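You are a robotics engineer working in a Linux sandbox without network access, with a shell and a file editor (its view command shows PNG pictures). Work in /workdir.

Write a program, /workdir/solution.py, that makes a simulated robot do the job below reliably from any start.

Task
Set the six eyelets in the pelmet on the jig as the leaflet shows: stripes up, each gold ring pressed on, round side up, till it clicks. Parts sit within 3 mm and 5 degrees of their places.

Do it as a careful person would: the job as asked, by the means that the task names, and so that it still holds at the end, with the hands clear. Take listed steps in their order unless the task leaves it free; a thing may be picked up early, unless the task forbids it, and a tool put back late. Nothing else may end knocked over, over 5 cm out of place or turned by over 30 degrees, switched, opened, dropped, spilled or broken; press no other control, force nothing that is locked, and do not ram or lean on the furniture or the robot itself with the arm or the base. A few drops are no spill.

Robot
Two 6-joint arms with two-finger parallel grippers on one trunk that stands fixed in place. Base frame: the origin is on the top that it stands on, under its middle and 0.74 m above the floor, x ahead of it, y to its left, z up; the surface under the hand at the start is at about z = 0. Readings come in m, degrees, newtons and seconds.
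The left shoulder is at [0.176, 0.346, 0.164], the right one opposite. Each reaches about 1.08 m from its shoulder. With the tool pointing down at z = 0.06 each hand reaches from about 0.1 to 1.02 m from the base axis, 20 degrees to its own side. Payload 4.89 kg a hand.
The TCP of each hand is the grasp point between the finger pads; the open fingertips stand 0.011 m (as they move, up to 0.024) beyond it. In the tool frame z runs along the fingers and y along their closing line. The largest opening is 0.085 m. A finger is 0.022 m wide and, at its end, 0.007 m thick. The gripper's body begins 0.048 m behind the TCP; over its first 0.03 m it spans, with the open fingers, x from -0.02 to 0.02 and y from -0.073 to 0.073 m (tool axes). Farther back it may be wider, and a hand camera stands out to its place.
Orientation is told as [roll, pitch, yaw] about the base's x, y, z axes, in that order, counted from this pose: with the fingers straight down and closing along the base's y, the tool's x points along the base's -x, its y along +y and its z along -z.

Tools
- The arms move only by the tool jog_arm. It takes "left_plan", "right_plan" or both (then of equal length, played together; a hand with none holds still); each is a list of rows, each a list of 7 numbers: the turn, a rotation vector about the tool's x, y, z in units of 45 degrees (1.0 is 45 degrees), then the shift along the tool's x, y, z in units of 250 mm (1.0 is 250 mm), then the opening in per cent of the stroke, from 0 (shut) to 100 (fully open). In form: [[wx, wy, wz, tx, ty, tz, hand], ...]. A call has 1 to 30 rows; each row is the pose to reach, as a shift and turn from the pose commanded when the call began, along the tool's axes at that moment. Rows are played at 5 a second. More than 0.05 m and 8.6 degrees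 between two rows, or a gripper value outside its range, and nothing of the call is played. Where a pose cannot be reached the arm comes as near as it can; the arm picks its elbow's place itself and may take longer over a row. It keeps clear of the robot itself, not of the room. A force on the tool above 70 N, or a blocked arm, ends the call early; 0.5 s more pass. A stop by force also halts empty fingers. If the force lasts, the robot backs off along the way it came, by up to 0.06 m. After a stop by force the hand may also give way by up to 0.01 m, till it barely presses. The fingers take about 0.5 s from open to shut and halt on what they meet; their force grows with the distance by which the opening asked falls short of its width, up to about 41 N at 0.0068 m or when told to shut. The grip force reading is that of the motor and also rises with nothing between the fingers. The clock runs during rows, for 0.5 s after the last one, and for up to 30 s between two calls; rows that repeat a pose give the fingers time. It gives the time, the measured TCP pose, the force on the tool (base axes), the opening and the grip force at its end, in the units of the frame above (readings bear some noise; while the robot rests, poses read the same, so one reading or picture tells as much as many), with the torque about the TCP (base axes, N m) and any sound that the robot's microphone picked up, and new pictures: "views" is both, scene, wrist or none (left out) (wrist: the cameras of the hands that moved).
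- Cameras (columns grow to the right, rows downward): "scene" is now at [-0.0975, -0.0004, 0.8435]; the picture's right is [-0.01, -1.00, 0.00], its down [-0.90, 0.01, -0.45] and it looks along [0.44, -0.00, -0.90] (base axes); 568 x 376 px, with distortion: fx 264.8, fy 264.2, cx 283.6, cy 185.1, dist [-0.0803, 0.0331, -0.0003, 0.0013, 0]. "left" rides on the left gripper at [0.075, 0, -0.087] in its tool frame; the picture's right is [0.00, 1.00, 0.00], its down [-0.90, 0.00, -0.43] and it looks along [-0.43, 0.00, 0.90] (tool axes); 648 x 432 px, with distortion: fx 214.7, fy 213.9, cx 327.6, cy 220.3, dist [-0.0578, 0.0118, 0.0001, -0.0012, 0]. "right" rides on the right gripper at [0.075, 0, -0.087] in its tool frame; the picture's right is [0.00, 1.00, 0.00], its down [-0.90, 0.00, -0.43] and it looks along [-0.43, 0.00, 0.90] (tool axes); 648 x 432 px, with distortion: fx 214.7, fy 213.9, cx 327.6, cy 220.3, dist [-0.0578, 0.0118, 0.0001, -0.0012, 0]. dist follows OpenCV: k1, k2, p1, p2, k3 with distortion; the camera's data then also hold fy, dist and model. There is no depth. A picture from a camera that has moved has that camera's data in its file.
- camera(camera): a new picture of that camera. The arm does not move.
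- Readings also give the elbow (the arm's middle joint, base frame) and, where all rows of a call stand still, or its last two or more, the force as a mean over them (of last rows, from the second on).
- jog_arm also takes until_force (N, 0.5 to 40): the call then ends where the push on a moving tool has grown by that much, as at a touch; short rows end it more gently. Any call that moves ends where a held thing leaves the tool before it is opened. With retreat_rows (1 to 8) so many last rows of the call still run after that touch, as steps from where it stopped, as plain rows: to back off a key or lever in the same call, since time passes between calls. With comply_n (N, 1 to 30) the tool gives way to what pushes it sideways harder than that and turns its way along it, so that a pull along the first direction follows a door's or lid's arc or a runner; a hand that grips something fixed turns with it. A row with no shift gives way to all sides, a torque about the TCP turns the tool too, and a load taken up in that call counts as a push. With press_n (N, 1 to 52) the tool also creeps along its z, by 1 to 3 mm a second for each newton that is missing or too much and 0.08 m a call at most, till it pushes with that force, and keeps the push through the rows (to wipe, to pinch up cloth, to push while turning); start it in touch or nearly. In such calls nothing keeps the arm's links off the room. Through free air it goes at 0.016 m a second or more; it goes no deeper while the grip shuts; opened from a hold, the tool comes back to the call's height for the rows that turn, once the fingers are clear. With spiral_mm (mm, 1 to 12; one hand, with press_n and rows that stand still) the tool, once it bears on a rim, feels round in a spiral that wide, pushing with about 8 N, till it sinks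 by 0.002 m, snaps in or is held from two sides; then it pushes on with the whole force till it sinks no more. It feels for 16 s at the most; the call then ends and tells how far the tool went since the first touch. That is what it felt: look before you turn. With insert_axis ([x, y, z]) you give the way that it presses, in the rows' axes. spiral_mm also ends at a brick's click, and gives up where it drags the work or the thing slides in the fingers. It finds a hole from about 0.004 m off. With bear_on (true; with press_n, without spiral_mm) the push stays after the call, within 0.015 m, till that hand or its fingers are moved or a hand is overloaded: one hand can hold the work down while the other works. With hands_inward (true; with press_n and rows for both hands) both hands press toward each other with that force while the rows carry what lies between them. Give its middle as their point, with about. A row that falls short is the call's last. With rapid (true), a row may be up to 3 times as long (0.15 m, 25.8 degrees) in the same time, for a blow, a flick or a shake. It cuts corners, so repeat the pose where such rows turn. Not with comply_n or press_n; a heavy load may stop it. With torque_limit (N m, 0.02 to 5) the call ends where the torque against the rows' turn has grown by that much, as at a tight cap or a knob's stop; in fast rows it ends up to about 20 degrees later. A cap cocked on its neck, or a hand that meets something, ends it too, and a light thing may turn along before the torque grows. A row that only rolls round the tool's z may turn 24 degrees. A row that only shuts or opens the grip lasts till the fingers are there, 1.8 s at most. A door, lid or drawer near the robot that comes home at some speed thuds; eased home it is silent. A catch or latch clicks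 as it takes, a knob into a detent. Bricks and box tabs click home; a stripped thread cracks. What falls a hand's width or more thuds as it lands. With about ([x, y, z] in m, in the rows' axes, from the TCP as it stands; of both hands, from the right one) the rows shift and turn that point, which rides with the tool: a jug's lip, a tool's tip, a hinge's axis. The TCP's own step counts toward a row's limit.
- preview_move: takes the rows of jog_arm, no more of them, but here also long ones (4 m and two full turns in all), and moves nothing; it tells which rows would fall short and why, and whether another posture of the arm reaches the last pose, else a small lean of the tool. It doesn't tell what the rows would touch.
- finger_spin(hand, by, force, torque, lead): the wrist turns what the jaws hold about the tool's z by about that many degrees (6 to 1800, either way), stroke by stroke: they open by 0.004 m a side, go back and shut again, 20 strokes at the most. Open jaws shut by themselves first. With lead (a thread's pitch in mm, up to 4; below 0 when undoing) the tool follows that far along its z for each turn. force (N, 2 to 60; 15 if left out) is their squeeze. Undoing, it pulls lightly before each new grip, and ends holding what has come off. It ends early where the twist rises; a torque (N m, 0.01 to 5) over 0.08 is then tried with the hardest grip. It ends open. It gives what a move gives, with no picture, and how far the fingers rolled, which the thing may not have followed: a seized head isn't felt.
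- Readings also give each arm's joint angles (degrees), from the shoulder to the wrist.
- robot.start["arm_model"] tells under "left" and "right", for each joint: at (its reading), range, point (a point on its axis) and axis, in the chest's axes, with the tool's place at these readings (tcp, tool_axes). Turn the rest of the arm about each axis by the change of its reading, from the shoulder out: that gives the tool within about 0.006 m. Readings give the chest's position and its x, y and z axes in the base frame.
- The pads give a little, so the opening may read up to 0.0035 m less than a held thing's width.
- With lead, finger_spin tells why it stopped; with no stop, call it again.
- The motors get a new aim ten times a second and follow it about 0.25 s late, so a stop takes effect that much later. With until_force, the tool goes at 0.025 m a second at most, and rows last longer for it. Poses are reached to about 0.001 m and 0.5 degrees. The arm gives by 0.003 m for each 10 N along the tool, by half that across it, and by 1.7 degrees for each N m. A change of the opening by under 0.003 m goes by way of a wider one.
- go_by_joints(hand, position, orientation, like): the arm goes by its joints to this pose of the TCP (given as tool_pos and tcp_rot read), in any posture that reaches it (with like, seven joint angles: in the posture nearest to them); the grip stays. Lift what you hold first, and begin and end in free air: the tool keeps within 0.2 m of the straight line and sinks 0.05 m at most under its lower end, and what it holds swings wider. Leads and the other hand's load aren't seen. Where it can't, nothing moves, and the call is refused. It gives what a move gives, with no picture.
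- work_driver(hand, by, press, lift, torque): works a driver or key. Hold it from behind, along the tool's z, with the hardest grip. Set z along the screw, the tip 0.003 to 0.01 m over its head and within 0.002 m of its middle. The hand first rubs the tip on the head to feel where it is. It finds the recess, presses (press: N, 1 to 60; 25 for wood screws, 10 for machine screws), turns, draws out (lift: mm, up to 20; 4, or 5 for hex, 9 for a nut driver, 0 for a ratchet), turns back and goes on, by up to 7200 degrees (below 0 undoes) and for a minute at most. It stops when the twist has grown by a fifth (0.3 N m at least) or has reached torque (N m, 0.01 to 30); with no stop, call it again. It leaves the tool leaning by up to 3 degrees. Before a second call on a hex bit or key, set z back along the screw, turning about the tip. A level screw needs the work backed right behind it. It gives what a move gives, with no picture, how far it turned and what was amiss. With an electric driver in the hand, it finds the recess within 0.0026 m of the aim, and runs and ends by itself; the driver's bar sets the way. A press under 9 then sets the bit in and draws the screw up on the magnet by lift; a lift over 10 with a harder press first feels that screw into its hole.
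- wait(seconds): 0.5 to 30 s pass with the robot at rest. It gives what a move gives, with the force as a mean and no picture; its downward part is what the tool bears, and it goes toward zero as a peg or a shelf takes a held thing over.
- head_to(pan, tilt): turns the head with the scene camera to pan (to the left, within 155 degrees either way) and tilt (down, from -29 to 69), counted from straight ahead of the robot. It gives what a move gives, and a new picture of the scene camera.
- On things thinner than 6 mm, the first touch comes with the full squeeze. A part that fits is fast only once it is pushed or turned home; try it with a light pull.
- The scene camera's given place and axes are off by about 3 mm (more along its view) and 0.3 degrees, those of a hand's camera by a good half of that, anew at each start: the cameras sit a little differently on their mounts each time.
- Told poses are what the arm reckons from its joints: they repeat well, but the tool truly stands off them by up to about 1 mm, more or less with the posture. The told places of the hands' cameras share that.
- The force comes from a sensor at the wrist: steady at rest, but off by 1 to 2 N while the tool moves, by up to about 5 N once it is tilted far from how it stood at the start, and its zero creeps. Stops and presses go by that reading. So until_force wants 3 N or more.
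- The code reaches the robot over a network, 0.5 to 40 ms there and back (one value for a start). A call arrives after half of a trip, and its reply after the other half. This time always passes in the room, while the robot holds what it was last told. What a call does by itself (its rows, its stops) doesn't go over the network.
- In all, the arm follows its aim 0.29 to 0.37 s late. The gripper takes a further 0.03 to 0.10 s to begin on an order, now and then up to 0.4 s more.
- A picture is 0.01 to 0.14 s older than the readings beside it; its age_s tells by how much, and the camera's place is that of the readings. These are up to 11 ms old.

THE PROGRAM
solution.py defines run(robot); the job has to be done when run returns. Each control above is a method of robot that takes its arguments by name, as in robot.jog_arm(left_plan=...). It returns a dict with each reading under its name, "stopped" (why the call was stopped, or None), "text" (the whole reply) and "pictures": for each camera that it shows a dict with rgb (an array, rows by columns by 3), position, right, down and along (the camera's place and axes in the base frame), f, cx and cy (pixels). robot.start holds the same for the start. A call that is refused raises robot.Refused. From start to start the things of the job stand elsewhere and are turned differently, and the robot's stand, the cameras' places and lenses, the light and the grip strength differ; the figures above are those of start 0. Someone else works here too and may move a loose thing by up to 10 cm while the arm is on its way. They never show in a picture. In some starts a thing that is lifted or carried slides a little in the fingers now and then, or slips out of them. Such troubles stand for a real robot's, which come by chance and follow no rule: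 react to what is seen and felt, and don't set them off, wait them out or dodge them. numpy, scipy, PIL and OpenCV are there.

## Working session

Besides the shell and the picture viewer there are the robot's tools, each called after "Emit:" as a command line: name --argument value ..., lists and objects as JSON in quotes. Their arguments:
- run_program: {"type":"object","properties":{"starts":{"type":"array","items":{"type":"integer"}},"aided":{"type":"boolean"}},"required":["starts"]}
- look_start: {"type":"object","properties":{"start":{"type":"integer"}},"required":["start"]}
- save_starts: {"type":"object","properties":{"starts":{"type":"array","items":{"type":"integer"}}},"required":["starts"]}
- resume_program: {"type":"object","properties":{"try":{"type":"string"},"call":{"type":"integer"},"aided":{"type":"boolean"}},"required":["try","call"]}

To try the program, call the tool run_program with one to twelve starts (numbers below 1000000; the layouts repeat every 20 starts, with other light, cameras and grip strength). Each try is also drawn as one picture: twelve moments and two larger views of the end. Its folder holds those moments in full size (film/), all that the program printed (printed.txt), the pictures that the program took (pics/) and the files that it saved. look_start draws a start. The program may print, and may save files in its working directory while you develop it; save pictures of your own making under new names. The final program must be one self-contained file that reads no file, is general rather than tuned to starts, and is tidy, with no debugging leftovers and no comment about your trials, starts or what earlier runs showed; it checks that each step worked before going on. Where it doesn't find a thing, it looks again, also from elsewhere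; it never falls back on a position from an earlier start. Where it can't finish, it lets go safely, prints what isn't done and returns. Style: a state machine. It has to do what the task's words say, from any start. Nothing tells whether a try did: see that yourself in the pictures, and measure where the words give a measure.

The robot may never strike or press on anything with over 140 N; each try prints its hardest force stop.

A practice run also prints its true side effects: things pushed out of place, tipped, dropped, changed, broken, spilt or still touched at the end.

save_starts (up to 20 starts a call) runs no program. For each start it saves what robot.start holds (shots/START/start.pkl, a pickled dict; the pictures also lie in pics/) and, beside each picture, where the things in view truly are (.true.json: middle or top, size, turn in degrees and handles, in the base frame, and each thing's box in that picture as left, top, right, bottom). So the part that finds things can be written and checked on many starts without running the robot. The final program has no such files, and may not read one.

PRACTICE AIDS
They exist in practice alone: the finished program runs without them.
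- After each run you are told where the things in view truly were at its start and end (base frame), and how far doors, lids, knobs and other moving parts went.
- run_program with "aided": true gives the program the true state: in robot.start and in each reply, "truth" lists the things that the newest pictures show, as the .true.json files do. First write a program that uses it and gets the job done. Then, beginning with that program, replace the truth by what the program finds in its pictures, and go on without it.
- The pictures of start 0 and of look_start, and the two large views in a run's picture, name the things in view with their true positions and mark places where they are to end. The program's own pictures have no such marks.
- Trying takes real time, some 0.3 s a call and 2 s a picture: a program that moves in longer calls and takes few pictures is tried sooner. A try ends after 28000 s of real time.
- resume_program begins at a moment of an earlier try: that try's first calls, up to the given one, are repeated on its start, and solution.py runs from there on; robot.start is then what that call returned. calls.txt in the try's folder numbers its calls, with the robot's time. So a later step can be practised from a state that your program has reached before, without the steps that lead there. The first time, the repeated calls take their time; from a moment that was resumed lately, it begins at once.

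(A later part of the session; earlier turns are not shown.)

```bash
cd /workdir/dev && cat > lib.py <<'EOF'
import math, pickle
import numpy as np
import cv2
from scipy.spatial.transform import Rotation as Rot
np.set_printoptions(suppress=True, precision=4, linewidth=200)

R0 = np.diag([-1.0, 1.0, -1.0])
CAM_P = np.array([0.075, 0, -0.087])
UP = np.array([0, 0, 1.0])

def ori(roll=0, pitch=0, yaw=0):
    return Rot.from_euler('xyz', [roll, pitch, yaw], degrees=True).as_matrix() @ R0

def lean(az, tilt):
    return ori(0, tilt, az)

def tip_len(w):
    return 0.011 + math.sqrt(0.0575 ** 2 - (0.037 - (0.085 - w) / 2) ** 2) - 0.044

def pct(w): return float(np.clip(w / 0.085 * 100, 0, 100))

class Arm:
    def __init__(s, bot, side):
        s.bot, s.side = bot, side
        s.grip = 100.0
        s.sync()
    def sync(s): s.cp, s.cr = s.pos, s.rot
    @property
    def pos(s): return np.array(s.bot.last[s.side + '_tool_pos'], float)
    @property
    def rot(s): return ori(*s.bot.last[s.side + '_tcp_rot'])
    @property
    def force(s): return np.array(s.bot.last[s.side + '_contact_force'], float)
    @property
    def torque(s): return np.array(s.bot.last[s.side + '_wrist_torque'], float)
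    @property
    def width(s): return s.bot.last[s.side + '_grip_width']
    def rows(s, way, step=0.04, turn=8.0):
        p, r, g = s.cp, s.cr, s.grip
        rows = []
        for w in way:
            q = p if w[0] is None else np.array(w[0], float)
            t = r if len(w) < 2 or w[1] is None else w[1]
            g = g if len(w) < 3 or w[2] is None else w[2]
            rv = Rot.from_matrix(r.T @ t).as_rotvec()
            n = max(1, math.ceil(np.linalg.norm(q - p) / step), math.ceil(np.degrees(np.linalg.norm(rv)) / turn))
            for k in range(1, n + 1):
                pk = p + (q - p) * k / n
                rk = r @ Rot.from_rotvec(rv * k / n).as_matrix()
                rows.append((pk, rk, g))
            p, r = q, t
        return rows
    def plan(s, rows):
        p0, r0 = s.cp, s.cr
        return [[*(Rot.from_matrix(r0.T @ r).as_rotvec() / (math.pi / 4)).tolist(), *(r0.T @ (p - p0) / 0.25).tolist(), float(g)] for p, r, g in rows]
    def go(s, *way, step=0.04, turn=8.0, **kw):
        rows = s.rows(way, step, turn)
        while rows:
            n = 30 if len(rows) <= 30 else 20
            part, rows = rows[:n], rows[n:]
            k = dict(kw)
            if rows: k.pop('views', None)
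            r = s.bot.call('jog_arm', **{s.side + '_plan': s.plan(part)}, **k)
            s.cp, s.cr, s.grip = part[-1]
            if r['stopped'] or 'out of reach' in r['text'] or 'press_n' in kw:
                s.sync(); break
        return r
    def say(s, tag=''):
        L = s.bot.last
        print(tag, 't', L['t'], s.side[0], L[s.side + '_tool_pos'], L[s.side + '_tcp_rot'], 'err', np.round((s.pos - s.cp) * 1000, 1), np.round(Rot.from_matrix(s.rot @ s.cr.T).as_rotvec(degrees=True), 1), 'F', L[s.side + '_contact_force'], 'T', L[s.side + '_wrist_torque'], 'w', L[s.side + '_grip_width'], 'ff', L[s.side + '_finger_force'], *extra(L))

def extra(L):
    keys = ('t:', 'left_', 'right_', 'chest', 'head', 'pictures', 'left joints allow', 'right joints allow')
    return [l for l in L['text'].split('\n') if not l.startswith(keys)]

class Bot:
    def __init__(s, robot):
        s.robot = robot
        s.last = dict(robot.start)
        s.L, s.R = Arm(s, 'left'), Arm(s, 'right')
        for a in (s.L, s.R): a.grip = pct(a.width)
    def call(s, name, **kw):
        r = getattr(s.robot, name)(**kw)
        s.last = {**s.last, **r}
        return r
    def pic(s, cam):
        r = s.robot.camera(camera=cam)
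        if 'truth' in r: s.last['truth'] = r['truth']
        return r['pictures'][cam]
    def truth(s, name):
        t = s.last['truth']
        return [x for x in t if x['name'] == name]

def prev(b, a, poses):
    rows = [(np.array(p, float), r, 100) for p, r in poses]
    return b.robot.preview_move(**{a.side + '_plan': a.plan(rows)})['text']

def corner_pose(xy, z, az, tilt, w, back=0.003):
    """TCP such that the pads' lowest corner is at height z, `back` beyond the axis at xy"""
    R = lean(az, tilt)
    u = np.array([math.cos(math.radians(az)), math.sin(math.radians(az)), 0])
    c = np.array([xy[0], xy[1], z]) + back * u
    return c + 0.011 * R[:, 0] - tip_len(w) * R[:, 2], R
EOF
cat > e4.py <<'EOF'
def run(robot):
    b = Bot(robot); L, R = b.L, b.R
    R.go(([0.40, -0.35, 0.22], lean(0, 0))); R.say('park')
    for k in range(2): b.call('wait', seconds=0.5); R.say('wait')
    # finger tip height on the mat
    for w in (0.0, 0.028, 0.044, 0.06, 0.078):
        R.go(([0.52, -0.38, 0.035], None, pct(w)), (None,), (None,), (None,)); R.say('above')
        R.go(([0.52, -0.38, 0.0],), until_force=4, step=0.003); R.say('touch %.3f model %.4f' % (w, tip_len(w)))
        b.call('wait', seconds=0.5); R.say('wait')
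    # jig heights
    R.go(([0.45, -0.38, 0.12], None, 0))
    for name, x, y in (('base', 0.188, -0.19), ('blue', 0.27, -0.2), ('pocket', 0.27, -0.165), ('batten', 0.208, -0.1), ('fence', 0.31, -0.1)):
        R.go(([x, y, 0.08], None, 0), (None,)); 
        R.go(([x, y, 0.02],), until_force=4, step=0.003); R.say(name)
        R.go(([x, y, 0.08],))
    R.go(([0.40, -0.35, 0.22], lean(0, 0), 100))
    L.go(([0.30, 0.38, 0.15], lean(-10, 30)), (None,), views='wrist'); L.say('over tray')
    cs = sorted(b.truth('eyelet collar'), key=lambda t: (-round(t['centre'][0], 1), t['centre'][1]))
    for k, c in enumerate(cs):
        xy = np.array(c['centre'][:2])
        az = math.degrees(math.atan2(xy[1] - 0.42, xy[0] - 0.06))
        p, Rm = corner_pose(xy, 0.0135, az, 30, 0.028)
        L.go((p + 0.04 * UP, Rm, pct(0.05)), (None,), views='wrist' if k in (0, 5) else 'none'); L.say('hover')
        L.go((p,), (None,), step=0.02); L.say('down')
        L.go((None, None, 0), (None,)); L.say('shut')
        L.go((p + 0.04 * UP,), step=0.02)
        q, Rq = corner_pose([0.27, -0.165 + 0.07 * k], 0.0135 - 0.005 + 0.018, -30, 30, 0.028)
        L.go((q + 0.03 * UP, Rq), (None,), views='wrist' if k in (0, 5) else 'none'); L.say('over pocket')
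        print('   ', [t['centre'] + [t['tilt']] for t in b.truth('eyelet collar') if t['centre'][2] > 0.03])
        L.go((q + 0.01 * UP,))
        L.go((q - 0.004 * UP,), until_force=4, step=0.003); L.say('set'); print('    z vs plan', L.pos[2] - q[2])
        L.go((None, None, pct(0.045)), (None,), (L.cp + 0.04 * UP,), views='wrist'); L.say('released')
        print('   ', [t['centre'] + [t['tilt']] for t in b.truth('eyelet collar') if t['centre'][1] < 0.25])
    L.go(([0.35, 0.3, 0.15], lean(0, 0), 100))
EOF
cat lib.py e4.py > ../solution.py
```

```text
(no output)
```

Emit:
run_program --starts '[4]' --aided true

```text
start 4: the program ran to its end; ended at 148 s after 85 calls; force stops 0; side effects: none; picture: runs/006_start4/film.png
truly, at the start (base frame, m): buckram strip middle [0.421, 0.282, 0.025], turned -89.0 degrees; striped pelmet middle [0.395, -0.224, 0.026], turned -91.0 degrees; eyelet collar middle [0.196, 0.456, 0.014], turned -89.0 degrees; eyelet collar middle [0.198, 0.383, 0.014], turned -89.0 degrees; eyelet collar middle [0.2, 0.31, 0.014], turned -89.0 degrees; eyelet collar middle [0.268, 0.458, 0.014], turned -89.0 degrees; eyelet collar middle [0.27, 0.385, 0.014], turned -89.0 degrees; eyelet collar middle [0.272, 0.312, 0.014], turned -89.0 degrees; eyelet ring middle [0.214, -0.29, 0.009], turned -90.0 degrees; eyelet ring middle [0.214, -0.363, 0.009], turned -90.0 degrees; eyelet ring middle [0.214, -0.436, 0.009], turned -90.0 degrees; eyelet ring middle [0.286, -0.29, 0.009], turned -90.0 degrees; eyelet ring middle [0.286, -0.363, 0.009], turned -90.0 degrees; eyelet ring middle [0.286, -0.436, 0.009], turned -90.0 degrees; leaflet middle [0.607, 0.018, 0.133], turned -93.0 degrees; eyelet setting jig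 middle [0.245, 0.01, 0.019], turned -90.0 degrees
truly, at the end (base frame, m): buckram strip middle [0.421, 0.282, 0.025], turned -89.0 degrees; striped pelmet middle [0.395, -0.224, 0.026], turned -91.0 degrees; eyelet collar middle [0.269, 0.185, 0.029], turned -134.0 degrees; eyelet collar middle [0.27, 0.115, 0.029], turned -104.0 degrees; eyelet collar middle [0.269, 0.045, 0.029], turned -80.0 degrees; eyelet collar middle [0.27, -0.025, 0.029], turned -130.0 degrees; eyelet collar middle [0.269, -0.094, 0.032], turned -107.0 degrees; eyelet collar middle [0.27, -0.165, 0.029], turned -92.0 degrees; eyelet ring middle [0.214, -0.29, 0.009], turned -90.0 degrees; eyelet ring middle [0.214, -0.363, 0.009], turned -90.0 degrees; eyelet ring middle [0.214, -0.436, 0.009], turned -90.0 degrees; eyelet ring middle [0.286, -0.29, 0.009], turned -90.0 degrees; eyelet ring middle [0.286, -0.363, 0.009], turned -90.0 degrees; eyelet ring middle [0.286, -0.436, 0.009], turned -90.0 degrees; buckram rest middle [0.421, 0.282, 0.012], turned -89.0 degrees; back ring tray middle [0.234, 0.384, 0.005], turned -89.0 degrees
5 ff 0.1
down t 124.1 l [0.2026, 0.3816, 0.0395] [0.2, 30.0, -14.8] err [-0.6  0.  -0.2] [ 0.2 -0.   0.1] F [-0.3, 0.2, -0.6] T [0.02, 0.02, 0.02] w 0.0505 ff 0.1
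shut t 125.4 l [0.2026, 0.3816, 0.0394] [0.2, 30.0, -14.8] err [-0.6  0.  -0.3] [ 0.2 -0.   0.1] F [0.0, 0.0, -0.3] T [0.03, 0.03, 0.01] w 0.029 ff 33.7
over pocket t 128.8 l [0.2743, 0.1123, 0.0822] [-0.1, 30.1, -29.8] err [-0.4  0.  -0.5] [-0.   0.1  0.3] F [0.0, 0.3, -1.0] T [0.02, 0.07, 0.0] w 0.029 ff 33.5
    [[0.27, 0.115, 0.057, 0], [0.269, -0.094, 0.032, 7]]
set t 131.4 l [0.2744, 0.1123, 0.0544] [0.0, 30.2, -29.7] err [0. 0. 0.] [0. 0. 0.] F [0.2, 0.6, 0.9] T [-0.02, -0.02, 0.04] w 0.029 ff 34.1 stopped in row 5 (left hand): the force on the tool changed by as much as was asked; the commanded pose now lies on the row's line, as far along as the tool got
    z vs plan 0.0017294728467404513
released t 132.9 l [0.2742, 0.1124, 0.0946] [0.0, 30.0, -29.8] err [-0.2  0.1  0.2] [-0.1 -0.2 -0.1] F [0.0, 0.0, -0.9] T [0.07, 0.06, -0.01] w 0.0452 ff 0.0
    [[0.27, 0.115, 0.029, 0], [0.269, 0.045, 0.029, 0], [0.27, -0.025, 0.029, 0], [0.269, -0.094, 0.032, 7], [0.27, -0.165, 0.029, 0]]
hover t 135.6 l [0.2023, 0.4577, 0.0779] [-0.3, 30.0, 14.5] err [ 1.1  0.3 -1.8] [-0.3 -0.1 -0.2] F [-0.1, 0.4, -0.1] T [-0.03, 0.0, 0.01] w 0.0502 ff 0.0
down t 137.0 l [0.2022, 0.4571, 0.0384] [-0.2, 30.0, 14.5] err [ 1.  -0.3 -1.3] [-0.2 -0.  -0.2] F [-0.6, 0.1, -0.6] T [-0.01, -0.01, 0.01] w 0.0502 ff 0.1
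shut t 138.3 l [0.2024, 0.4574, 0.0389] [-0.1, 29.9, 14.5] err [ 1.2  0.  -0.8] [-0.1 -0.1 -0.3] F [-0.4, -1.0, 3.8] T [-0.03, 0.0, 0.01] w 0.029 ff 34.2
over pocket t 141.9 l [0.2744, 0.1824, 0.0822] [0.1, 30.0, -30.2] err [-0.3  0.1 -0.5] [ 0.1 -0.  -0.2] F [-0.2, 0.4, -0.6] T [0.0, 0.01, 0.01] w 0.029 ff 33.8
    [[0.269, 0.186, 0.058, 0], [0.269, -0.094, 0.032, 7]]
set t 144.6 l [0.2749, 0.1823, 0.054] [0.0, 29.8, -30.2] err [0. 0. 0.] [0. 0. 0.] F [0.9, 0.2, 0.0] T [0.02, 0.14, 0.06] w 0.029 ff 33.8 stopped in row 5 (left hand): the force on the tool changed by as much as was asked; the commanded pose now lies on the row's line, as far along as the tool got
    z vs plan 0.0013294728467404537
released t 146.1 l [0.2744, 0.1825, 0.0936] [0.0, 29.7, -30.2] err [-0.5  0.2 -0.4] [-0.1 -0.1  0. ] F [-0.1, 0.3, -0.7] T [0.03, 0.04, 0.0] w 0.0452 ff 0.1
    [[0.269, 0.185, 0.029, 0], [0.27, 0.115, 0.029, 0], [0.269, 0.045, 0.029, 0], [0.27, -0.025, 0.029, 0], [0.269, -0.094, 0.032, 7], [0.27, -0.165, 0.029, 0]]
```

```bash
cd /workdir && head -42 runs/006_start4/printed.txt | cut -c1-330
```

```text
park t 2.4 r [0.3996, -0.3498, 0.2195] [0.2, 0.0, 0.0] err [-0.4  0.2 -0.5] [0.2 0.  0. ] F [-0.3, 0.9, 0.2] T [-0.14, -0.04, 0.0] w 0.0851 ff 0.0
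wait t 3.4 r [0.3999, -0.3498, 0.2195] [0.0, 0.0, 0.0] err [-0.1  0.2 -0.5] [0. 0. 0.] F [0.0, 1.0, 0.1] T [-0.15, 0.01, 0.0] w 0.0851 ff 0.0
wait t 4.4 r [0.3999, -0.3498, 0.2195] [0.0, 0.0, 0.0] err [-0.1  0.2 -0.5] [0. 0. 0.] F [-0.1, 1.1, 0.5] T [-0.16, 0.01, 0.0] w 0.0851 ff 0.0
above t 7.0 r [0.5198, -0.38, 0.0345] [0.1, 0.2, 0.0] err [-0.2  0.  -0.5] [ 0.1  0.2 -0. ] F [-1.1, 0.5, 0.3] T [-0.06, -0.18, 0.0] w 0.0 ff 27.7
touch 0.000 model 0.0242 t 8.7 r [0.5201, -0.3801, 0.0238] [0.0, 0.2, 0.0] err [0. 0. 0.] [0. 0. 0.] F [-0.7, 1.4, 1.7] T [-0.21, -0.09, 0.0] w 0.0 ff 27.0 stopped in row 6 (right hand): the force on the tool changed by as much as was asked; the commanded pose now lies on the row's line, as far along as the tool got
wait t 9.8 r [0.5201, -0.38, 0.0238] [0.0, 0.2, 0.0] err [0.  0.1 0. ] [0. 0. 0.] F [-0.8, 1.4, 1.1] T [-0.21, -0.11, 0.01] w 0.0 ff 27.3
above t 11.3 r [0.5199, -0.3798, 0.0349] [0.0, 0.2, 0.0] err [-0.1  0.2 -0.1] [0. 0. 0.] F [-0.5, 0.8, 0.1] T [-0.13, -0.08, -0.01] w 0.0281 ff 0.0
touch 0.028 model 0.0239 t 13.1 r [0.5203, -0.38, 0.0239] [0.0, 0.2, 0.0] err [0. 0. 0.] [0. 0. 0.] F [-0.6, 0.5, 1.2] T [-0.06, -0.11, 0.01] w 0.0281 ff 0.0 stopped in row 6 (right hand): the force on the tool changed by as much as was asked; the commanded pose now lies on the row's line, as far along as the tool got
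wait t 14.1 r [0.5203, -0.3801, 0.0239] [0.0, 0.2, 0.0] err [ 0.  -0.1  0. ] [0. 0. 0.] F [-0.9, 0.4, 0.7] T [-0.04, -0.14, 0.0] w 0.0281 ff 0.0
above t 15.7 r [0.5204, -0.3798, 0.0345] [0.0, 0.2, 0.0] err [ 0.4  0.2 -0.5] [0. 0. 0.] F [0.0, 0.8, 0.5] T [-0.12, 0.0, 0.0] w 0.0439 ff 0.1
touch 0.044 model 0.0221 t 17.5 r [0.5197, -0.3796, 0.0219] [0.0, 0.2, 0.0] err [0. 0. 0.] [0. 0. 0.] F [0.2, 0.9, 2.0] T [-0.11, 0.01, 0.0] w 0.0439 ff 0.0 stopped in row 7 (right hand): the force on the tool changed by as much as was asked; the commanded pose now lies on the row's line, as far along as the tool got
wait t 18.6 r [0.5197, -0.3797, 0.0219] [0.0, 0.2, 0.0] err [ 0.  -0.1  0. ] [0. 0. 0.] F [0.2, 0.5, 1.3] T [-0.06, 0.02, 0.0] w 0.0439 ff 0.2
above t 20.1 r [0.5204, -0.3802, 0.0347] [0.0, 0.1, 0.0] err [ 0.4 -0.2 -0.3] [ 0.  -0.1  0. ] F [0.3, 0.7, 0.1] T [-0.09, 0.03, 0.01] w 0.0601 ff 0.1
touch 0.060 model 0.0190 t 22.2 r [0.5207, -0.3805, 0.0188] [0.0, 0.1, 0.0] err [0. 0. 0.] [0. 0. 0.] F [-0.7, 0.4, 0.3] T [-0.05, -0.11, 0.0] w 0.0601 ff 0.1 stopped in row 8 (right hand): the force on the tool changed by as much as was asked; the commanded pose now lies on the row's line, as far along as the tool got
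wait t 23.2 r [0.5207, -0.3805, 0.0188] [0.0, 0.1, 0.0] err [0. 0. 0.] [0. 0. 0.] F [-0.2, 0.5, 0.2] T [-0.06, -0.04, 0.0] w 0.0601 ff 0.1
above t 24.8 r [0.5197, -0.38, 0.0348] [0.0, 0.1, 0.0] err [-0.3  0.  -0.2] [0. 0. 0.] F [-0.2, 1.3, 0.1] T [-0.2, -0.04, -0.01] w 0.0779 ff 0.1
touch 0.078 model 0.0137 t 27.3 r [0.5192, -0.3799, 0.0135] [0.0, 0.1, 0.0] err [0. 0. 0.] [0. 0. 0.] F [0.2, 0.0, 1.2] T [0.0, -0.02, 0.0] w 0.0779 ff 0.5 stopped in row 10 (right hand): the force on the tool changed by as much as was asked; the commanded pose now lies on the row's line, as far along as the tool got
wait t 28.3 r [0.5192, -0.3799, 0.0135] [0.0, 0.0, 0.0] err [0. 0. 0.] [ 0.  -0.1  0. ] F [-0.3, 0.1, 0.9] T [-0.01, -0.08, 0.01] w 0.0779 ff 0.0
base t 36.0 r [0.1884, -0.1899, 0.0437] [-0.1, 0.0, 0.1] err [0. 0. 0.] [0. 0. 0.] F [-1.1, 1.3, 1.8] T [-0.2, -0.16, 0.01] w 0.0 ff 24.2 stopped in row 14 (right hand): the force on the tool changed by as much as was asked; the commanded pose now lies on the row's line, as far along as the tool got
blue t 41.5 r [0.2699, -0.2006, 0.049] [-0.1, 0.0, 0.1] err [0. 0. 0.] [0. 0. 0.] F [-1.3, 1.3, 1.3] T [-0.2, -0.17, 0.02] w 0.0 ff 24.2 stopped in row 13 (right hand): the force on the tool changed by as much as was asked; the commanded pose now lies on the row's line, as far along as the tool got
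pocket t 47.0 r [0.2699, -0.1648, 0.0438] [-0.1, 0.0, 0.1] err [0. 0. 0.] [0. 0. 0.] F [-0.7, 0.7, 2.3] T [-0.1, -0.13, 0.0] w 0.0 ff 23.7 stopped in row 15 (right hand): the force on the tool changed by as much as was asked; the commanded pose now lies on the row's line, as far along as the tool got
batten t 52.2 r [0.2084, -0.1, 0.0539] [-0.1, 0.0, 0.1] err [0. 0. 0.] [0. 0. 0.] F [-1.2, 0.8, 2.0] T [-0.13, -0.18, 0.0] w 0.0 ff 24.4 stopped in row 11 (right hand): the force on the tool changed by as much as was asked; the commanded pose now lies on the row's line, as far along as the tool got
fence t 57.0 r [0.3102, -0.1, 0.0619] [-0.1, 0.0, 0.1] err [0. 0. 0.] [0. 0. 0.] F [-0.4, 0.8, 1.2] T [-0.11, -0.08, -0.01] w 0.0 ff 23.5 stopped in row 9 (right hand): the force on the tool changed by as much as was asked; the commanded pose now lies on the row's line, as far along as the tool got
over tray t 62.7 l [0.2998, 0.3801, 0.1501] [0.1, 30.0, -9.9] err [-0.2  0.1  0.1] [ 0.1 -0.   0. ] F [0.1, 0.2, -0.6] T [0.01, 0.06, 0.01] w 0.0851 ff 0.1
hover t 64.3 l [0.2768, 0.3096, 0.0797] [0.2, 30.1, -26.9] err [-0.   0.1  0. ] [ 0.2  0.  -0. ] F [0.3, -0.2, -0.8] T [0.08, 0.1, 0.02] w 0.0505 ff 0.0
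down t 65.6 l [0.2771, 0.3092, 0.04] [0.2, 30.1, -26.8] err [ 0.3 -0.3  0.3] [0.2 0.  0.1] F [-0.1, 0.0, -1.0] T [0.07, 0.07, 0.01] w 0.0505 ff 0.1
shut t 67.6 l [0.2772, 0.3093, 0.0401] [0.2, 30.1, -26.8] err [ 0.4 -0.2  0.4] [0.2 0.  0.1] F [-0.1, -0.4, -0.4] T [0.1, 0.02, -0.02] w 0.03 ff 33.6
over pocket t 72.1 l [0.2748, -0.1679, 0.0822] [0.1, 30.2, -29.8] err [ 0.1 -0.2 -0.5] [0.2 0.1 0.1] F [-0.2, 0.1, -0.9] T [0.04, 0.04, 0.01] w 0.03 ff 34.0
    [[0.269, -0.165, 0.057, 0]]
set t 74.8 l [0.2751, -0.1681, 0.0551] [0.1, 29.9, -29.8] err [0. 0. 0.] [0. 0. 0.] F [-0.1, 0.1, 0.1] T [0.05, 0.04, 0.03] w 0.03 ff 33.6 stopped in row 5 (left hand): the force on the tool changed by as much as was asked; the commanded pose now lies on the row's line, as far along as the tool got
    z vs plan 0.0024294728467404575
released t 76.3 l [0.2746, -0.1679, 0.0956] [0.1, 29.8, -29.8] err [-0.5  0.2  0.5] [-0.  -0.1  0. ] F [-0.2, 0.0, -0.6] T [0.06, 0.0, -0.01] w 0.0449 ff 0.0
    [[0.27, -0.165, 0.029, 0]]
hover t 80.0 l [0.2761, 0.3843, 0.0795] [-0.3, 30.2, -9.7] err [ 0.8  0.2 -0.2] [-0.2  0.2 -0.1] F [-0.3, -0.5, -0.6] T [0.09, 0.0, -0.05] w 0.0495 ff 0.1
down t 81.3 l [0.2765, 0.3843, 0.0393] [-0.2, 30.3, -9.7] err [ 1.2  0.2 -0.4] [-0.1  0.3 -0.1] F [0.3, 0.7, -0.6] T [-0.05, 0.09, 0.07] w 0.0495 ff 0.0
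shut t 82.7 l [0.2765, 0.3843, 0.0394] [-0.2, 30.3, -9.7] err [ 1.2  0.2 -0.3] [-0.1  0.3 -0.1] F [-0.1, 0.3, -0.3] T [-0.01, 0.02, 0.03] w 0.029 ff 34.4
over pocket t 87.3 l [0.2741, -0.0981, 0.0823] [0.1, 30.0, -30.2] err [-0.6 -0.4 -0.4] [ 0.1 -0.  -0.2] F [-0.1, 0.3, -1.1] T [0.02, 0.07, 0.02] w 0.029 ff 34.0
    [[0.268, -0.095, 0.057, 0]]
set t 89.5 l [0.2746, -0.0974, 0.0586] [0.0, 30.0, -30.1] err [0. 0. 0.] [0. 0. 0.] F [0.4, -0.3, -0.8] T [0.09, 0.09, 0.0] w 0.029 ff 33.6 stopped in row 4 (left hand): the force on the tool changed by as much as was asked; the commanded pose now lies on the row's line, as far along as the tool got
    z vs plan 0.005929472846740454
released t 91.1 l [0.2742, -0.097, 0.0993] [0.0, 29.9, -30.1] err [-0.4  0.4  0.7] [-0.1 -0.1 -0. ] F [0.0, 0.2, -1.3] T [0.06, 0.09, 0.0] w 0.0452 ff 0.0
    [[0.269, -0.094, 0.032, 7], [0.27, -0.165, 0.029, 0]]
```

```bash
cd /workdir/dev && cat >> lib.py <<'EOF'

def settle(a, p, R, tol=0.0003, n=4, log=False):
    errs = []
    for k in range(n):
        e = p - a.pos
        er = Rot.from_matrix(R @ a.rot.T).as_rotvec()
        errs.append((np.round(e * 1000, 1).tolist(), np.round(np.degrees(er), 1).tolist()))
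        if np.linalg.norm(e[:2]) < tol and abs(e[2]) < 2 * tol and np.degrees(np.linalg.norm(er)) < 0.25: break
        a.go((a.cp + e, Rot.from_rotvec(er).as_matrix() @ a.cr))
    if log: print('  settle', errs)
def show(b, *names):
    for n in names:
        print('   ', n, [t['centre'] + [t['yaw'], t['tilt']] for t in b.truth(n)])
EOF
cat > e5.py <<'EOF'
def run(robot):
    b = Bot(robot); L, R = b.L, b.R
    R.go(([0.40, -0.35, 0.22], lean(0, 0)))
    L.go(([0.30, 0.38, 0.15], lean(-10, 30)), (None,), views='wrist')
    cs = sorted(b.truth('eyelet collar'), key=lambda t: (-round(t['centre'][0], 1), t['centre'][1]))
    for k, c in enumerate(cs):
        xy = np.array(c['centre'][:2])
        az = math.degrees(math.atan2(xy[1] - 0.42, xy[0] - 0.06))
        p, Rm = corner_pose(xy, 0.0148, az, 30, 0.028)
        L.go((p + 0.04 * UP, Rm, pct(0.05)), (None,), views='wrist')
        L.go((p,), (None,), step=0.02)
        L.go((None, None, 0), (None,))
        off = Rm.T @ (p - L.pos); off[1] = 0
        L.go((p + 0.04 * UP,), step=0.02)
        q, Rq = corner_pose([0.27, -0.165 + 0.07 * k], 0.0148 - 0.005 + 0.020, -30, 30, 0.028)
        q = q - Rq @ off
        L.go((q + 0.03 * UP, Rq), (None,), views='wrist')
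        L.go((q + 0.008 * UP,))
        settle(L, q + 0.008 * UP, Rq, log=True)
        L.go((L.cp - 0.012 * UP,), until_force=4, step=0.003); print('    vs plan', L.pos - q)
        L.go((None, None, pct(0.045)), (None,), (L.cp + 0.04 * UP,), views='wrist')
    show(b, 'eyelet collar')
    L.go(([0.27, 0.01, 0.12], lean(0, 0), 100), views='wrist')
    L.go(([0.42, 0.28, 0.12], lean(0, 0), 100), views='wrist')
EOF
cat lib.py e5.py > ../solution.py
```

```text
(no output)
```

Emit:
run_program --starts '[4]' --aided true

```text
start 4: the program ran to its end; ended at 112 s after 72 calls; force stops 0; side effects: none; picture: runs/007_start4/film.png
truly, at the start (base frame, m): buckram strip middle [0.421, 0.282, 0.025], turned -89.0 degrees; striped pelmet middle [0.395, -0.224, 0.026], turned -91.0 degrees; eyelet collar middle [0.196, 0.456, 0.014], turned -89.0 degrees; eyelet collar middle [0.198, 0.383, 0.014], turned -89.0 degrees; eyelet collar middle [0.2, 0.31, 0.014], turned -89.0 degrees; eyelet collar middle [0.268, 0.458, 0.014], turned -89.0 degrees; eyelet collar middle [0.27, 0.385, 0.014], turned -89.0 degrees; eyelet collar middle [0.272, 0.312, 0.014], turned -89.0 degrees; eyelet ring middle [0.214, -0.29, 0.009], turned -90.0 degrees; eyelet ring middle [0.214, -0.363, 0.009], turned -90.0 degrees; eyelet ring middle [0.214, -0.436, 0.009], turned -90.0 degrees; eyelet ring middle [0.286, -0.29, 0.009], turned -90.0 degrees; eyelet ring middle [0.286, -0.363, 0.009], turned -90.0 degrees; eyelet ring middle [0.286, -0.436, 0.009], turned -90.0 degrees; leaflet middle [0.607, 0.018, 0.133], turned -93.0 degrees; eyelet setting jig middle [0.245, 0.01, 0.019], turned -90.0 degrees
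truly, at the end (base frame, m): buckram strip middle [0.421, 0.282, 0.025], turned -89.0 degrees; striped pelmet middle [0.395, -0.224, 0.026], turned -91.0 degrees; eyelet collar middle [0.27, 0.185, 0.029], turned -133.0 degrees; eyelet collar middle [0.271, 0.115, 0.029], turned -103.0 degrees; eyelet collar middle [0.27, 0.046, 0.029], turned -79.0 degrees; eyelet collar middle [0.27, -0.025, 0.029], turned -130.0 degrees; eyelet collar middle [0.269, -0.095, 0.029], turned -109.0 degrees; eyelet collar middle [0.269, -0.165, 0.029], turned -92.0 degrees; eyelet ring middle [0.214, -0.29, 0.009], turned -90.0 degrees; eyelet ring middle [0.214, -0.363, 0.009], turned -90.0 degrees; eyelet ring middle [0.214, -0.436, 0.009], turned -90.0 degrees; eyelet ring middle [0.286, -0.29, 0.009], turned -90.0 degrees; eyelet ring middle [0.286, -0.363, 0.009], turned -90.0 degrees; eyelet ring middle [0.286, -0.436, 0.009], turned -90.0 degrees; buckram rest middle [0.421, 0.282, 0.012], turned -89.0 degrees; back ring tray middle [0.234, 0.384, 0.005], turned -89.0 degrees
  settle [([0.1, -0.0, -0.3], [-0.1, 0.0, 0.1])]
    vs plan [-0.0002  0.0001 -0.0001]
  settle [([0.1, 0.0, 0.1], [0.2, -0.1, -0.1]), ([0.2, 0.0, 0.3], [-0.2, 0.1, -0.1]), ([0.1, 0.0, -0.4], [0.2, -0.1, 0.3]), ([-0.6, 0.4, 0.2], [-0.2, 0.1, -0.1])]
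    vs plan [-0.0002  0.0003 -0.0002]
  settle [([0.2, -0.1, -0.3], [-0.2, -0.1, 0.3]), ([-0.5, 0.4, -0.1], [0.1, 0.4, -0.3]), ([0.3, 0.1, -0.2], [-0.2, 0.0, 0.3]), ([-0.4, -1.0, 0.1], [0.2, -0.3, -0.2])]
    vs plan [ 0.0003 -0.0003 -0.0003]
  settle [([1.2, 0.4, -0.6], [0.0, -0.0, -0.2]), ([-0.7, -0.5, 0.9], [0.0, -0.0, -0.2]), ([-0.3, 0.6, -0.4], [0.0, -0.0, 0.3]), ([0.8, -0.1, -0.4], [0.0, -0.0, -0.2])]
    vs plan [ 0.0009  0.0002 -0.0001]
  settle [([0.1, -0.0, 0.2], [0.2, 0.2, 0.2]), ([0.1, -0.0, 0.4], [-0.0, -0.2, 0.1]), ([0.1, -0.0, 0.4], [-0.0, -0.2, 0.1]), ([0.2, -0.3, -0.7], [-0.1, 0.3, -0.2])]
    vs plan [ 0.0008 -0.0004  0.    ]
  settle [([0.6, -0.2, 0.3], [0.1, -0.2, -0.0]), ([-0.5, 0.2, 0.3], [0.1, -0.1, -0.0]), ([0.5, -0.2, 0.2], [-0.3, 0.2, 0.0]), ([-0.4, 0.4, -0.8], [0.1, -0.1, -0.0])]
    vs plan [-0.0002  0.     -0.0001]
    eyelet collar [[0.27, 0.185, 0.029, -133.0, 0], [0.271, 0.115, 0.029, -103.0, 0], [0.27, 0.046, 0.029, -79.0, 0], [0.27, -0.025, 0.029, -130.0, 0], [0.269, -0.095, 0.029, -109.0, 0], [0.269, -0.165, 0.029, -92.0, 0]]
```

```bash
cd /workdir/dev && tail -3 ../runs/007_start4/calls.txt | cut -c1-200; cat >> lib.py <<'EOF'

def settle(a, p, R=None, tol=0.0003, n=4, log=False, gain=0.6):
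    errs = []
    for k in range(n + 1):
        e = p - a.pos
        errs.append(np.round(e * 1000, 1).tolist())
        if k == n or np.linalg.norm(e[:2]) < tol and abs(e[2]) < 2 * tol: break
        a.go((a.cp + gain * e,))
    if log: print('  settle', errs)
EOF
cat > e6.py <<'EOF'
def sheet(b, A, name, xy, yaw, ztop, mode):
    Rm = ori(0, 0, yaw)
    w0, w1, wg = (0.060, 0.0, 0.048) if mode == 'in' else (0.066, 0.085, 0.078)
    z = 0.024 - 0.004 + tip_len(wg)
    A.go(([*xy, z + 0.04], Rm, pct(w0)), (None,), (None,), views='wrist')
    A.go(([*xy, z + 0.012],)); settle(A, np.array([*xy, z + 0.012]), log=True)
    A.go((A.cp - 0.012 * UP,), step=0.004, until_force=5); A.say('down')
    if mode == 'in':
        for w in (0.052, 0.049, 0.047, 0.045):
            A.go((None, None, pct(w)), (None,)); A.say('w %.3f' % w)
    else:
        for w in (0.074, 0.078, 0.082, 0.085):
            A.go((None, None, pct(w)), (None,)); A.say('w %.3f' % w)
    A.go((A.cp + 0.04 * UP,), step=0.01, views='wrist'); A.say('up'); show(b, name)
    q = np.array([0.27, 0.01, 0.0385 + tip_len(wg)])
    A.go((q + 0.025 * UP, ori()), (None,), step=0.02, views='both'); A.say('over'); show(b, name)
    A.go((q + 0.006 * UP,)); settle(A, q + 0.006 * UP, log=True)
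    A.go((A.cp - 0.012 * UP,), step=0.004, until_force=4, views='wrist'); A.say('down'); show(b, name)
    A.go((None, None, pct(w0)), (None,), (None,), views='wrist'); A.say('rel'); show(b, name)
    A.go((A.cp + 0.06 * UP,), views='wrist'); show(b, name, 'eyelet collar')
def run(robot):
    b = Bot(robot); L, R = b.L, b.R
    sheet(b, L, 'buckram strip', [0.421, 0.282], 1.0, 0.026, 'in')
    L.go(([0.38, 0.4, 0.2], ori(), 100))
    sheet(b, R, 'striped pelmet', [0.4228, -0.2245], -1.0, 0.0265, 'in')
EOF
cat lib.py e6.py > ../solution.py
```

```text
70 107.5 s jog_arm
71 109.4 s jog_arm
72 111.7 s jog_arm
```

Emit:
resume_program --try "007_start4" --call 72 --aided true

```text
start 4: the program ran to its end; ended at 170 s after 42 calls; force stops 0; side effects: none; picture: runs/008_start4/film.png
truly, at the start (base frame, m): buckram strip middle [0.421, 0.282, 0.025], turned -89.0 degrees; striped pelmet middle [0.395, -0.224, 0.026], turned -91.0 degrees; eyelet collar middle [0.196, 0.456, 0.014], turned -89.0 degrees; eyelet collar middle [0.198, 0.383, 0.014], turned -89.0 degrees; eyelet collar middle [0.2, 0.31, 0.014], turned -89.0 degrees; eyelet collar middle [0.268, 0.458, 0.014], turned -89.0 degrees; eyelet collar middle [0.27, 0.385, 0.014], turned -89.0 degrees; eyelet collar middle [0.272, 0.312, 0.014], turned -89.0 degrees; eyelet ring middle [0.214, -0.29, 0.009], turned -90.0 degrees; eyelet ring middle [0.214, -0.363, 0.009], turned -90.0 degrees; eyelet ring middle [0.214, -0.436, 0.009], turned -90.0 degrees; eyelet ring middle [0.286, -0.29, 0.009], turned -90.0 degrees; eyelet ring middle [0.286, -0.363, 0.009], turned -90.0 degrees; eyelet ring middle [0.286, -0.436, 0.009], turned -90.0 degrees; leaflet middle [0.607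, 0.018, 0.133], turned -93.0 degrees; eyelet setting jig middle [0.245, 0.01, 0.019], turned -90.0 degrees
truly, at the end (base frame, m): buckram strip middle [0.421, 0.282, 0.025], turned -89.0 degrees; striped pelmet middle [0.395, -0.224, 0.026], turned -91.0 degrees; eyelet collar middle [0.27, 0.185, 0.029], turned -133.0 degrees; eyelet collar middle [0.271, 0.115, 0.029], turned -103.0 degrees; eyelet collar middle [0.27, 0.046, 0.029], turned -79.0 degrees; eyelet collar middle [0.27, -0.025, 0.029], turned -130.0 degrees; eyelet collar middle [0.269, -0.095, 0.029], turned -109.0 degrees; eyelet collar middle [0.269, -0.165, 0.029], turned -92.0 degrees; eyelet ring middle [0.214, -0.29, 0.009], turned -90.0 degrees; eyelet ring middle [0.214, -0.363, 0.009], turned -90.0 degrees; eyelet ring middle [0.214, -0.436, 0.009], turned -90.0 degrees; eyelet ring middle [0.286, -0.29, 0.009], turned -90.0 degrees; eyelet ring middle [0.286, -0.363, 0.009], turned -90.0 degrees; eyelet ring middle [0.286, -0.436, 0.009], turned -90.0 degrees; eyelet setting jig middle [0.245, 0.01, 0.019], turned -90.0 degrees; buckram rest middle [0.421, 0.282, 0.012], turned -89.0 degrees
9.0, 0]]
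    buckram strip [[0.421, 0.282, 0.025, -89.0, 0]]
    eyelet collar [[0.27, 0.185, 0.029, -133.0, 0], [0.271, 0.115, 0.029, -103.0, 0], [0.27, 0.046, 0.029, -79.0, 0], [0.27, -0.025, 0.029, -130.0, 0], [0.269, -0.095, 0.029, -109.0, 0], [0.269, -0.165, 0.029, -92.0, 0]]
  settle [[0.5, 0.0, -0.2], [0.5, 0.0, -0.1], [-0.5, 0.4, -0.1], [-0.4, 0.4, -0.1], [0.4, -0.1, -0.1]]
down t 149.7 r [0.4226, -0.2245, 0.041] [0.0, 0.3, -1.0] err [-0.3 -0.5 -0.2] [ 0.   0.3 -0. ] F [0.1, 1.2, 0.7] T [-0.17, 0.02, 0.02] w 0.0601 ff 0.1
w 0.052 t 151.0 r [0.4226, -0.2245, 0.0409] [0.0, 0.3, -1.0] err [-0.3 -0.5 -0.3] [ 0.   0.3 -0. ] F [0.2, 1.1, 0.9] T [-0.14, 0.02, 0.01] w 0.0521 ff 0.0
w 0.049 t 152.8 r [0.4226, -0.2245, 0.0409] [0.0, 0.3, -1.0] err [-0.3 -0.5 -0.3] [ 0.   0.3 -0. ] F [-0.1, 0.9, 0.6] T [-0.11, -0.02, 0.01] w 0.0492 ff 0.0
w 0.047 t 154.0 r [0.4226, -0.2245, 0.0408] [0.0, 0.3, -1.0] err [-0.3 -0.5 -0.4] [ 0.   0.3 -0. ] F [0.2, 0.8, 0.6] T [-0.11, 0.01, 0.01] w 0.0469 ff 0.1
w 0.045 t 155.8 r [0.4226, -0.2244, 0.0408] [0.0, 0.3, -1.0] err [-0.3 -0.4 -0.4] [ 0.   0.3 -0. ] F [0.2, 1.0, 0.7] T [-0.14, 0.01, 0.01] w 0.0449 ff 0.1
up t 157.3 r [0.4224, -0.2238, 0.0814] [0.0, 0.1, -1.0] err [-0.5  0.2  0.2] [ 0.   0.1 -0. ] F [-0.9, 1.4, 0.4] T [-0.21, -0.12, -0.02] w 0.0449 ff 0.0
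    striped pelmet [[0.395, -0.224, 0.026, -91.0, 0]]
over t 161.1 r [0.2695, 0.0098, 0.0853] [0.1, 0.1, -0.1] err [-0.5 -0.2  0.4] [ 0.1  0.1 -0.1] F [0.1, 0.4, 0.4] T [-0.06, 0.01, 0.0] w 0.0449 ff 0.0
    striped pelmet [[0.395, -0.224, 0.026, -91.0, 0]]
  settle [[0.1, 0.4, -0.1], [0.1, 0.4, -0.1], [0.1, 0.4, -0.1], [-0.3, -0.7, -0.1], [0.1, 0.4, 0.0]]
down t 167.0 r [0.27, 0.0101, 0.0602] [0.1, 0.1, -0.1] err [0. 0. 0.] [0. 0. 0.] F [-0.2, 1.1, 1.8] T [-0.14, -0.06, 0.01] w 0.0449 ff 0.0 stopped in row 3 (right hand): the force on the tool changed by as much as was asked; the commanded pose now lies on the row's line, as far along as the tool got
    striped pelmet [[0.395, -0.224, 0.026, -91.0, 0]]
rel t 168.6 r [0.2699, 0.0101, 0.0602] [0.1, 0.1, -0.1] err [-0.1  0.   0. ] [0. 0. 0.] F [-0.3, 0.8, 0.2] T [-0.11, -0.03, 0.01] w 0.0601 ff 0.0
    striped pelmet [[0.395, -0.224, 0.026, -91.0, 0]]
    striped pelmet [[0.395, -0.224, 0.026, -91.0, 0]]
    eyelet collar [[0.27, 0.185, 0.029, -133.0, 0], [0.271, 0.115, 0.029, -103.0, 0], [0.27, 0.046, 0.029, -79.0, 0], [0.27, -0.025, 0.029, -130.0, 0], [0.269, -0.095, 0.029, -109.0, 0], [0.269, -0.165, 0.029, -92.0, 0]]
```

```bash
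cd /workdir/dev && sed -i 's/for w in (0.052, 0.049, 0.047, 0.045):/for w in (0.046, 0.0425, 0.039, 0.0355):/; s/(0.060, 0.0, 0.048)/(0.056, 0.0, 0.040)/' e6.py && cat lib.py e6.py > ../solution.py
```

```text
(no output)
```

Emit:
resume_program --try "007_start4" --call 72 --aided true

```text
start 4: the program ran to its end; ended at 160 s after 34 calls; force stops 0; side effects: none; picture: runs/009_start4/film.png
truly, at the start (base frame, m): buckram strip middle [0.421, 0.282, 0.025], turned -89.0 degrees; striped pelmet middle [0.395, -0.224, 0.026], turned -91.0 degrees; eyelet collar middle [0.196, 0.456, 0.014], turned -89.0 degrees; eyelet collar middle [0.198, 0.383, 0.014], turned -89.0 degrees; eyelet collar middle [0.2, 0.31, 0.014], turned -89.0 degrees; eyelet collar middle [0.268, 0.458, 0.014], turned -89.0 degrees; eyelet collar middle [0.27, 0.385, 0.014], turned -89.0 degrees; eyelet collar middle [0.272, 0.312, 0.014], turned -89.0 degrees; eyelet ring middle [0.214, -0.29, 0.009], turned -90.0 degrees; eyelet ring middle [0.214, -0.363, 0.009], turned -90.0 degrees; eyelet ring middle [0.214, -0.436, 0.009], turned -90.0 degrees; eyelet ring middle [0.286, -0.29, 0.009], turned -90.0 degrees; eyelet ring middle [0.286, -0.363, 0.009], turned -90.0 degrees; eyelet ring middle [0.286, -0.436, 0.009], turned -90.0 degrees; leaflet middle [0.607, 0.018, 0.133], turned -93.0 degrees; eyelet setting jig middle [0.245, 0.01, 0.019], turned -90.0 degrees
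truly, at the end (base frame, m): buckram strip middle [0.27, 0.01, 0.029], turned -90.0 degrees; striped pelmet middle [0.243, 0.01, 0.031], turned -90.0 degrees; eyelet collar middle [0.27, 0.185, 0.029], turned -133.0 degrees; eyelet collar middle [0.271, 0.115, 0.029], turned -103.0 degrees; eyelet collar middle [0.27, 0.046, 0.029], turned -79.0 degrees; eyelet collar middle [0.27, -0.026, 0.029], turned -130.0 degrees; eyelet collar middle [0.269, -0.095, 0.029], turned -109.0 degrees; eyelet collar middle [0.27, -0.165, 0.029], turned -92.0 degrees; eyelet ring middle [0.214, -0.29, 0.009], turned -90.0 degrees; eyelet ring middle [0.214, -0.363, 0.009], turned -90.0 degrees; eyelet ring middle [0.214, -0.436, 0.009], turned -90.0 degrees; eyelet ring middle [0.286, -0.29, 0.009], turned -90.0 degrees; eyelet ring middle [0.286, -0.363, 0.009], turned -90.0 degrees; eyelet ring middle [0.286, -0.436, 0.009], turned -90.0 degrees; eyelet setting jig middle [0.245, 0.01, 0.019], turned -90.0 degrees; buckram rest middle [0.421, 0.282, 0.012], turned -89.0 degrees
t 136.4 l [0.2696, 0.0103, 0.0611] [0.2, -0.1, 0.1] err [0. 0. 0.] [0. 0. 0.] F [0.4, 0.5, -0.2] T [-0.06, 0.07, 0.0] w 0.0564 ff 0.1
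    buckram strip [[0.27, 0.01, 0.029, -90.0, 0]]
    buckram strip [[0.27, 0.01, 0.029, -90.0, 0]]
    eyelet collar [[0.27, 0.185, 0.029, -133.0, 0], [0.271, 0.115, 0.029, -103.0, 0], [0.27, 0.046, 0.029, -79.0, 0], [0.27, -0.026, 0.029, -130.0, 0], [0.269, -0.095, 0.029, -109.0, 0], [0.27, -0.165, 0.029, -92.0, 0]]
  settle [[0.2, 0.0, -0.1]]
down t 144.9 r [0.4227, -0.2245, 0.0425] [0.0, 0.2, -1.0] err [-0.1  0.  -0.1] [0.  0.2 0. ] F [-1.3, 0.6, 0.1] T [-0.09, -0.17, -0.01] w 0.0561 ff 0.0
w 0.046 t 146.2 r [0.4227, -0.2245, 0.0425] [0.0, 0.2, -1.0] err [-0.1  0.  -0.1] [0.  0.2 0. ] F [-1.4, 0.4, 0.3] T [-0.06, -0.2, -0.01] w 0.0459 ff 0.0
w 0.043 t 147.3 r [0.4227, -0.2244, 0.0425] [0.0, 0.2, -1.0] err [-0.1  0.1 -0.1] [0.  0.2 0. ] F [-1.6, 0.2, 0.5] T [-0.03, -0.23, -0.01] w 0.0419 ff 0.1
w 0.039 t 148.4 r [0.4226, -0.2244, 0.0424] [0.0, 0.2, -1.0] err [-0.2  0.1 -0.2] [0.  0.2 0. ] F [-1.6, 0.5, 0.3] T [-0.07, -0.24, -0.01] w 0.0393 ff 0.0
w 0.035 t 149.6 r [0.4227, -0.2244, 0.0425] [0.0, 0.2, -1.0] err [-0.1  0.1 -0.1] [0.  0.2 0. ] F [-0.9, 0.4, 0.6] T [-0.01, -0.17, -0.04] w 0.038 ff 10.1
up t 151.3 r [0.4223, -0.2245, 0.0826] [0.0, 0.2, -1.0] err [-0.5  0.  -0. ] [0.  0.2 0. ] F [0.1, 0.5, -0.4] T [-0.07, 0.0, -0.01] w 0.038 ff 9.3
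    striped pelmet [[0.395, -0.224, 0.066, -91.0, 0]]
over t 155.0 r [0.2697, 0.0099, 0.086] [0.2, 0.1, -0.2] err [-0.3 -0.1 -0.1] [ 0.2  0.1 -0.2] F [-0.1, 0.3, 0.1] T [-0.03, -0.05, 0.01] w 0.038 ff 9.2
    striped pelmet [[0.242, 0.01, 0.069, -90.0, 0]]
  settle [[0.1, 0.2, -0.2]]
down t 157.3 r [0.2699, 0.0098, 0.0611] [0.1, 0.1, -0.2] err [0. 0. 0.] [0. 0. 0.] F [-0.2, 1.9, 1.5] T [-0.27, -0.09, 0.0] w 0.038 ff 9.8 stopped in row 3 (right hand): the force on the tool changed by as much as was asked; the commanded pose now lies on the row's line, as far along as the tool got
    striped pelmet [[0.243, 0.01, 0.044, -90.0, 0]]
rel t 158.8 r [0.2699, 0.0098, 0.0611] [0.1, 0.1, -0.2] err [0. 0. 0.] [0. 0. 0.] F [-0.8, 0.8, 0.8] T [-0.1, -0.12, 0.0] w 0.0564 ff 0.1
    striped pelmet [[0.243, 0.01, 0.031, -90.0, 0]]
    striped pelmet [[0.243, 0.01, 0.031, -90.0, 0]]
    eyelet collar [[0.27, 0.185, 0.029, -133.0, 0], [0.271, 0.115, 0.029, -103.0, 0], [0.27, 0.046, 0.029, -79.0, 0], [0.27, -0.026, 0.029, -130.0, 0], [0.269, -0.095, 0.029, -109.0, 0], [0.27, -0.165, 0.029, -92.0, 0]]
```

```bash
cd /workdir && head -20 runs/009_start4/printed.txt | cut -c1-250; ls runs/009_start4/pics | grep png | tail -16 | tr '\n' ' '
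```

```text
  settle [[0.5, -0.5, 0.4], [0.4, -0.5, 0.4], [-0.4, 0.0, -0.7], [-0.1, 0.1, 0.2]]
down t 118.3 l [0.4218, 0.282, 0.0424] [0.1, -0.2, 1.0] err [ 0.5  0.6 -0.4] [ 0.1 -0.2  0. ] F [0.3, 0.2, -0.3] T [-0.02, 0.05, 0.01] w 0.0561 ff 0.0
w 0.046 t 119.6 l [0.4217, 0.2819, 0.0423] [0.1, -0.2, 1.0] err [ 0.4  0.5 -0.5] [ 0.1 -0.2  0. ] F [0.3, -0.1, -0.2] T [0.02, 0.06, 0.0] w 0.0459 ff 0.0
w 0.043 t 120.8 l [0.4217, 0.2819, 0.0423] [0.1, -0.2, 1.0] err [ 0.4  0.5 -0.5] [ 0.1 -0.2  0. ] F [0.2, 0.2, -0.2] T [-0.02, 0.05, 0.0] w 0.0419 ff 0.0
w 0.039 t 121.9 l [0.4218, 0.2819, 0.0423] [0.1, -0.2, 1.0] err [ 0.5  0.5 -0.5] [ 0.1 -0.2  0. ] F [0.0, 0.1, 0.0] T [0.0, 0.02, 0.0] w 0.0393 ff 0.0
w 0.035 t 123.0 l [0.4218, 0.2819, 0.0423] [0.1, -0.2, 1.0] err [ 0.5  0.5 -0.5] [ 0.1 -0.2  0. ] F [0.1, 0.0, -0.2] T [0.01, 0.01, 0.01] w 0.038 ff 9.5
up t 124.7 l [0.421, 0.282, 0.0824] [0.1, -0.2, 1.0] err [-0.3  0.6 -0.4] [ 0.1 -0.2  0. ] F [0.2, 0.0, -0.6] T [0.01, 0.05, -0.02] w 0.038 ff 9.8
    buckram strip [[0.42, 0.282, 0.065, -89.0, 0]]
over t 128.9 l [0.2692, 0.0108, 0.0852] [0.2, -0.2, 0.1] err [-0.8  0.8 -0.9] [ 0.2 -0.2  0.1] F [0.1, 0.4, -0.4] T [-0.04, 0.03, -0.01] w 0.038 ff 9.1
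    buckram strip [[0.268, 0.011, 0.068, -90.0, 0]]
  settle [[0.6, -0.6, 0.7], [-0.3, 0.0, 1.0], [-0.4, 0.0, 0.1], [-0.4, 0.0, 0.1], [0.5, -0.6, 0.3]]
down t 134.9 l [0.2696, 0.0103, 0.0611] [0.2, -0.1, 0.1] err [0. 0. 0.] [0. 0. 0.] F [0.4, 0.3, 0.7] T [-0.1, 0.06, 0.0] w 0.038 ff 9.9 stopped in row 3 (left hand): the force on the tool changed by as much as was asked; the commanded pose now lies o
    buckram strip [[0.269, 0.011, 0.044, -90.0, 0]]
rel t 136.4 l [0.2696, 0.0103, 0.0611] [0.2, -0.1, 0.1] err [0. 0. 0.] [0. 0. 0.] F [0.4, 0.5, -0.2] T [-0.06, 0.07, 0.0] w 0.0564 ff 0.1
    buckram strip [[0.27, 0.01, 0.029, -90.0, 0]]
    buckram strip [[0.27, 0.01, 0.029, -90.0, 0]]
    eyelet collar [[0.27, 0.185, 0.029, -133.0, 0], [0.271, 0.115, 0.029, -103.0, 0], [0.27, 0.046, 0.029, -79.0, 0], [0.27, -0.026, 0.029, -130.0, 0], [0.269, -0.095, 0.029, -109.0, 0], [0.27, -0.165, 0.029, -92.0, 0]]
  settle [[0.2, 0.0, -0.1]]
down t 144.9 r [0.4227, -0.2245, 0.0425] [0.0, 0.2, -1.0] err [-0.1  0.  -0.1] [0.  0.2 0. ] F [-1.3, 0.6, 0.1] T [-0.09, -0.17, -0.01] w 0.0561 ff 0.0
w 0.046 t 146.2 r [0.4227, -0.2245, 0.0425] [0.0, 0.2, -1.0] err [-0.1  0.  -0.1] [0.  0.2 0. ] F [-1.4, 0.4, 0.3] T [-0.06, -0.2, -0.01] w 0.0459 ff 0.0
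091_left.png 092_left.png 104_left.png 105_left.png 105_scene.png 111_left.png 112_left.png 114_left.png 116_right.png 124_right.png 125_right.png 125_scene.png 127_right.png 128_right.png 129_right.png 
```

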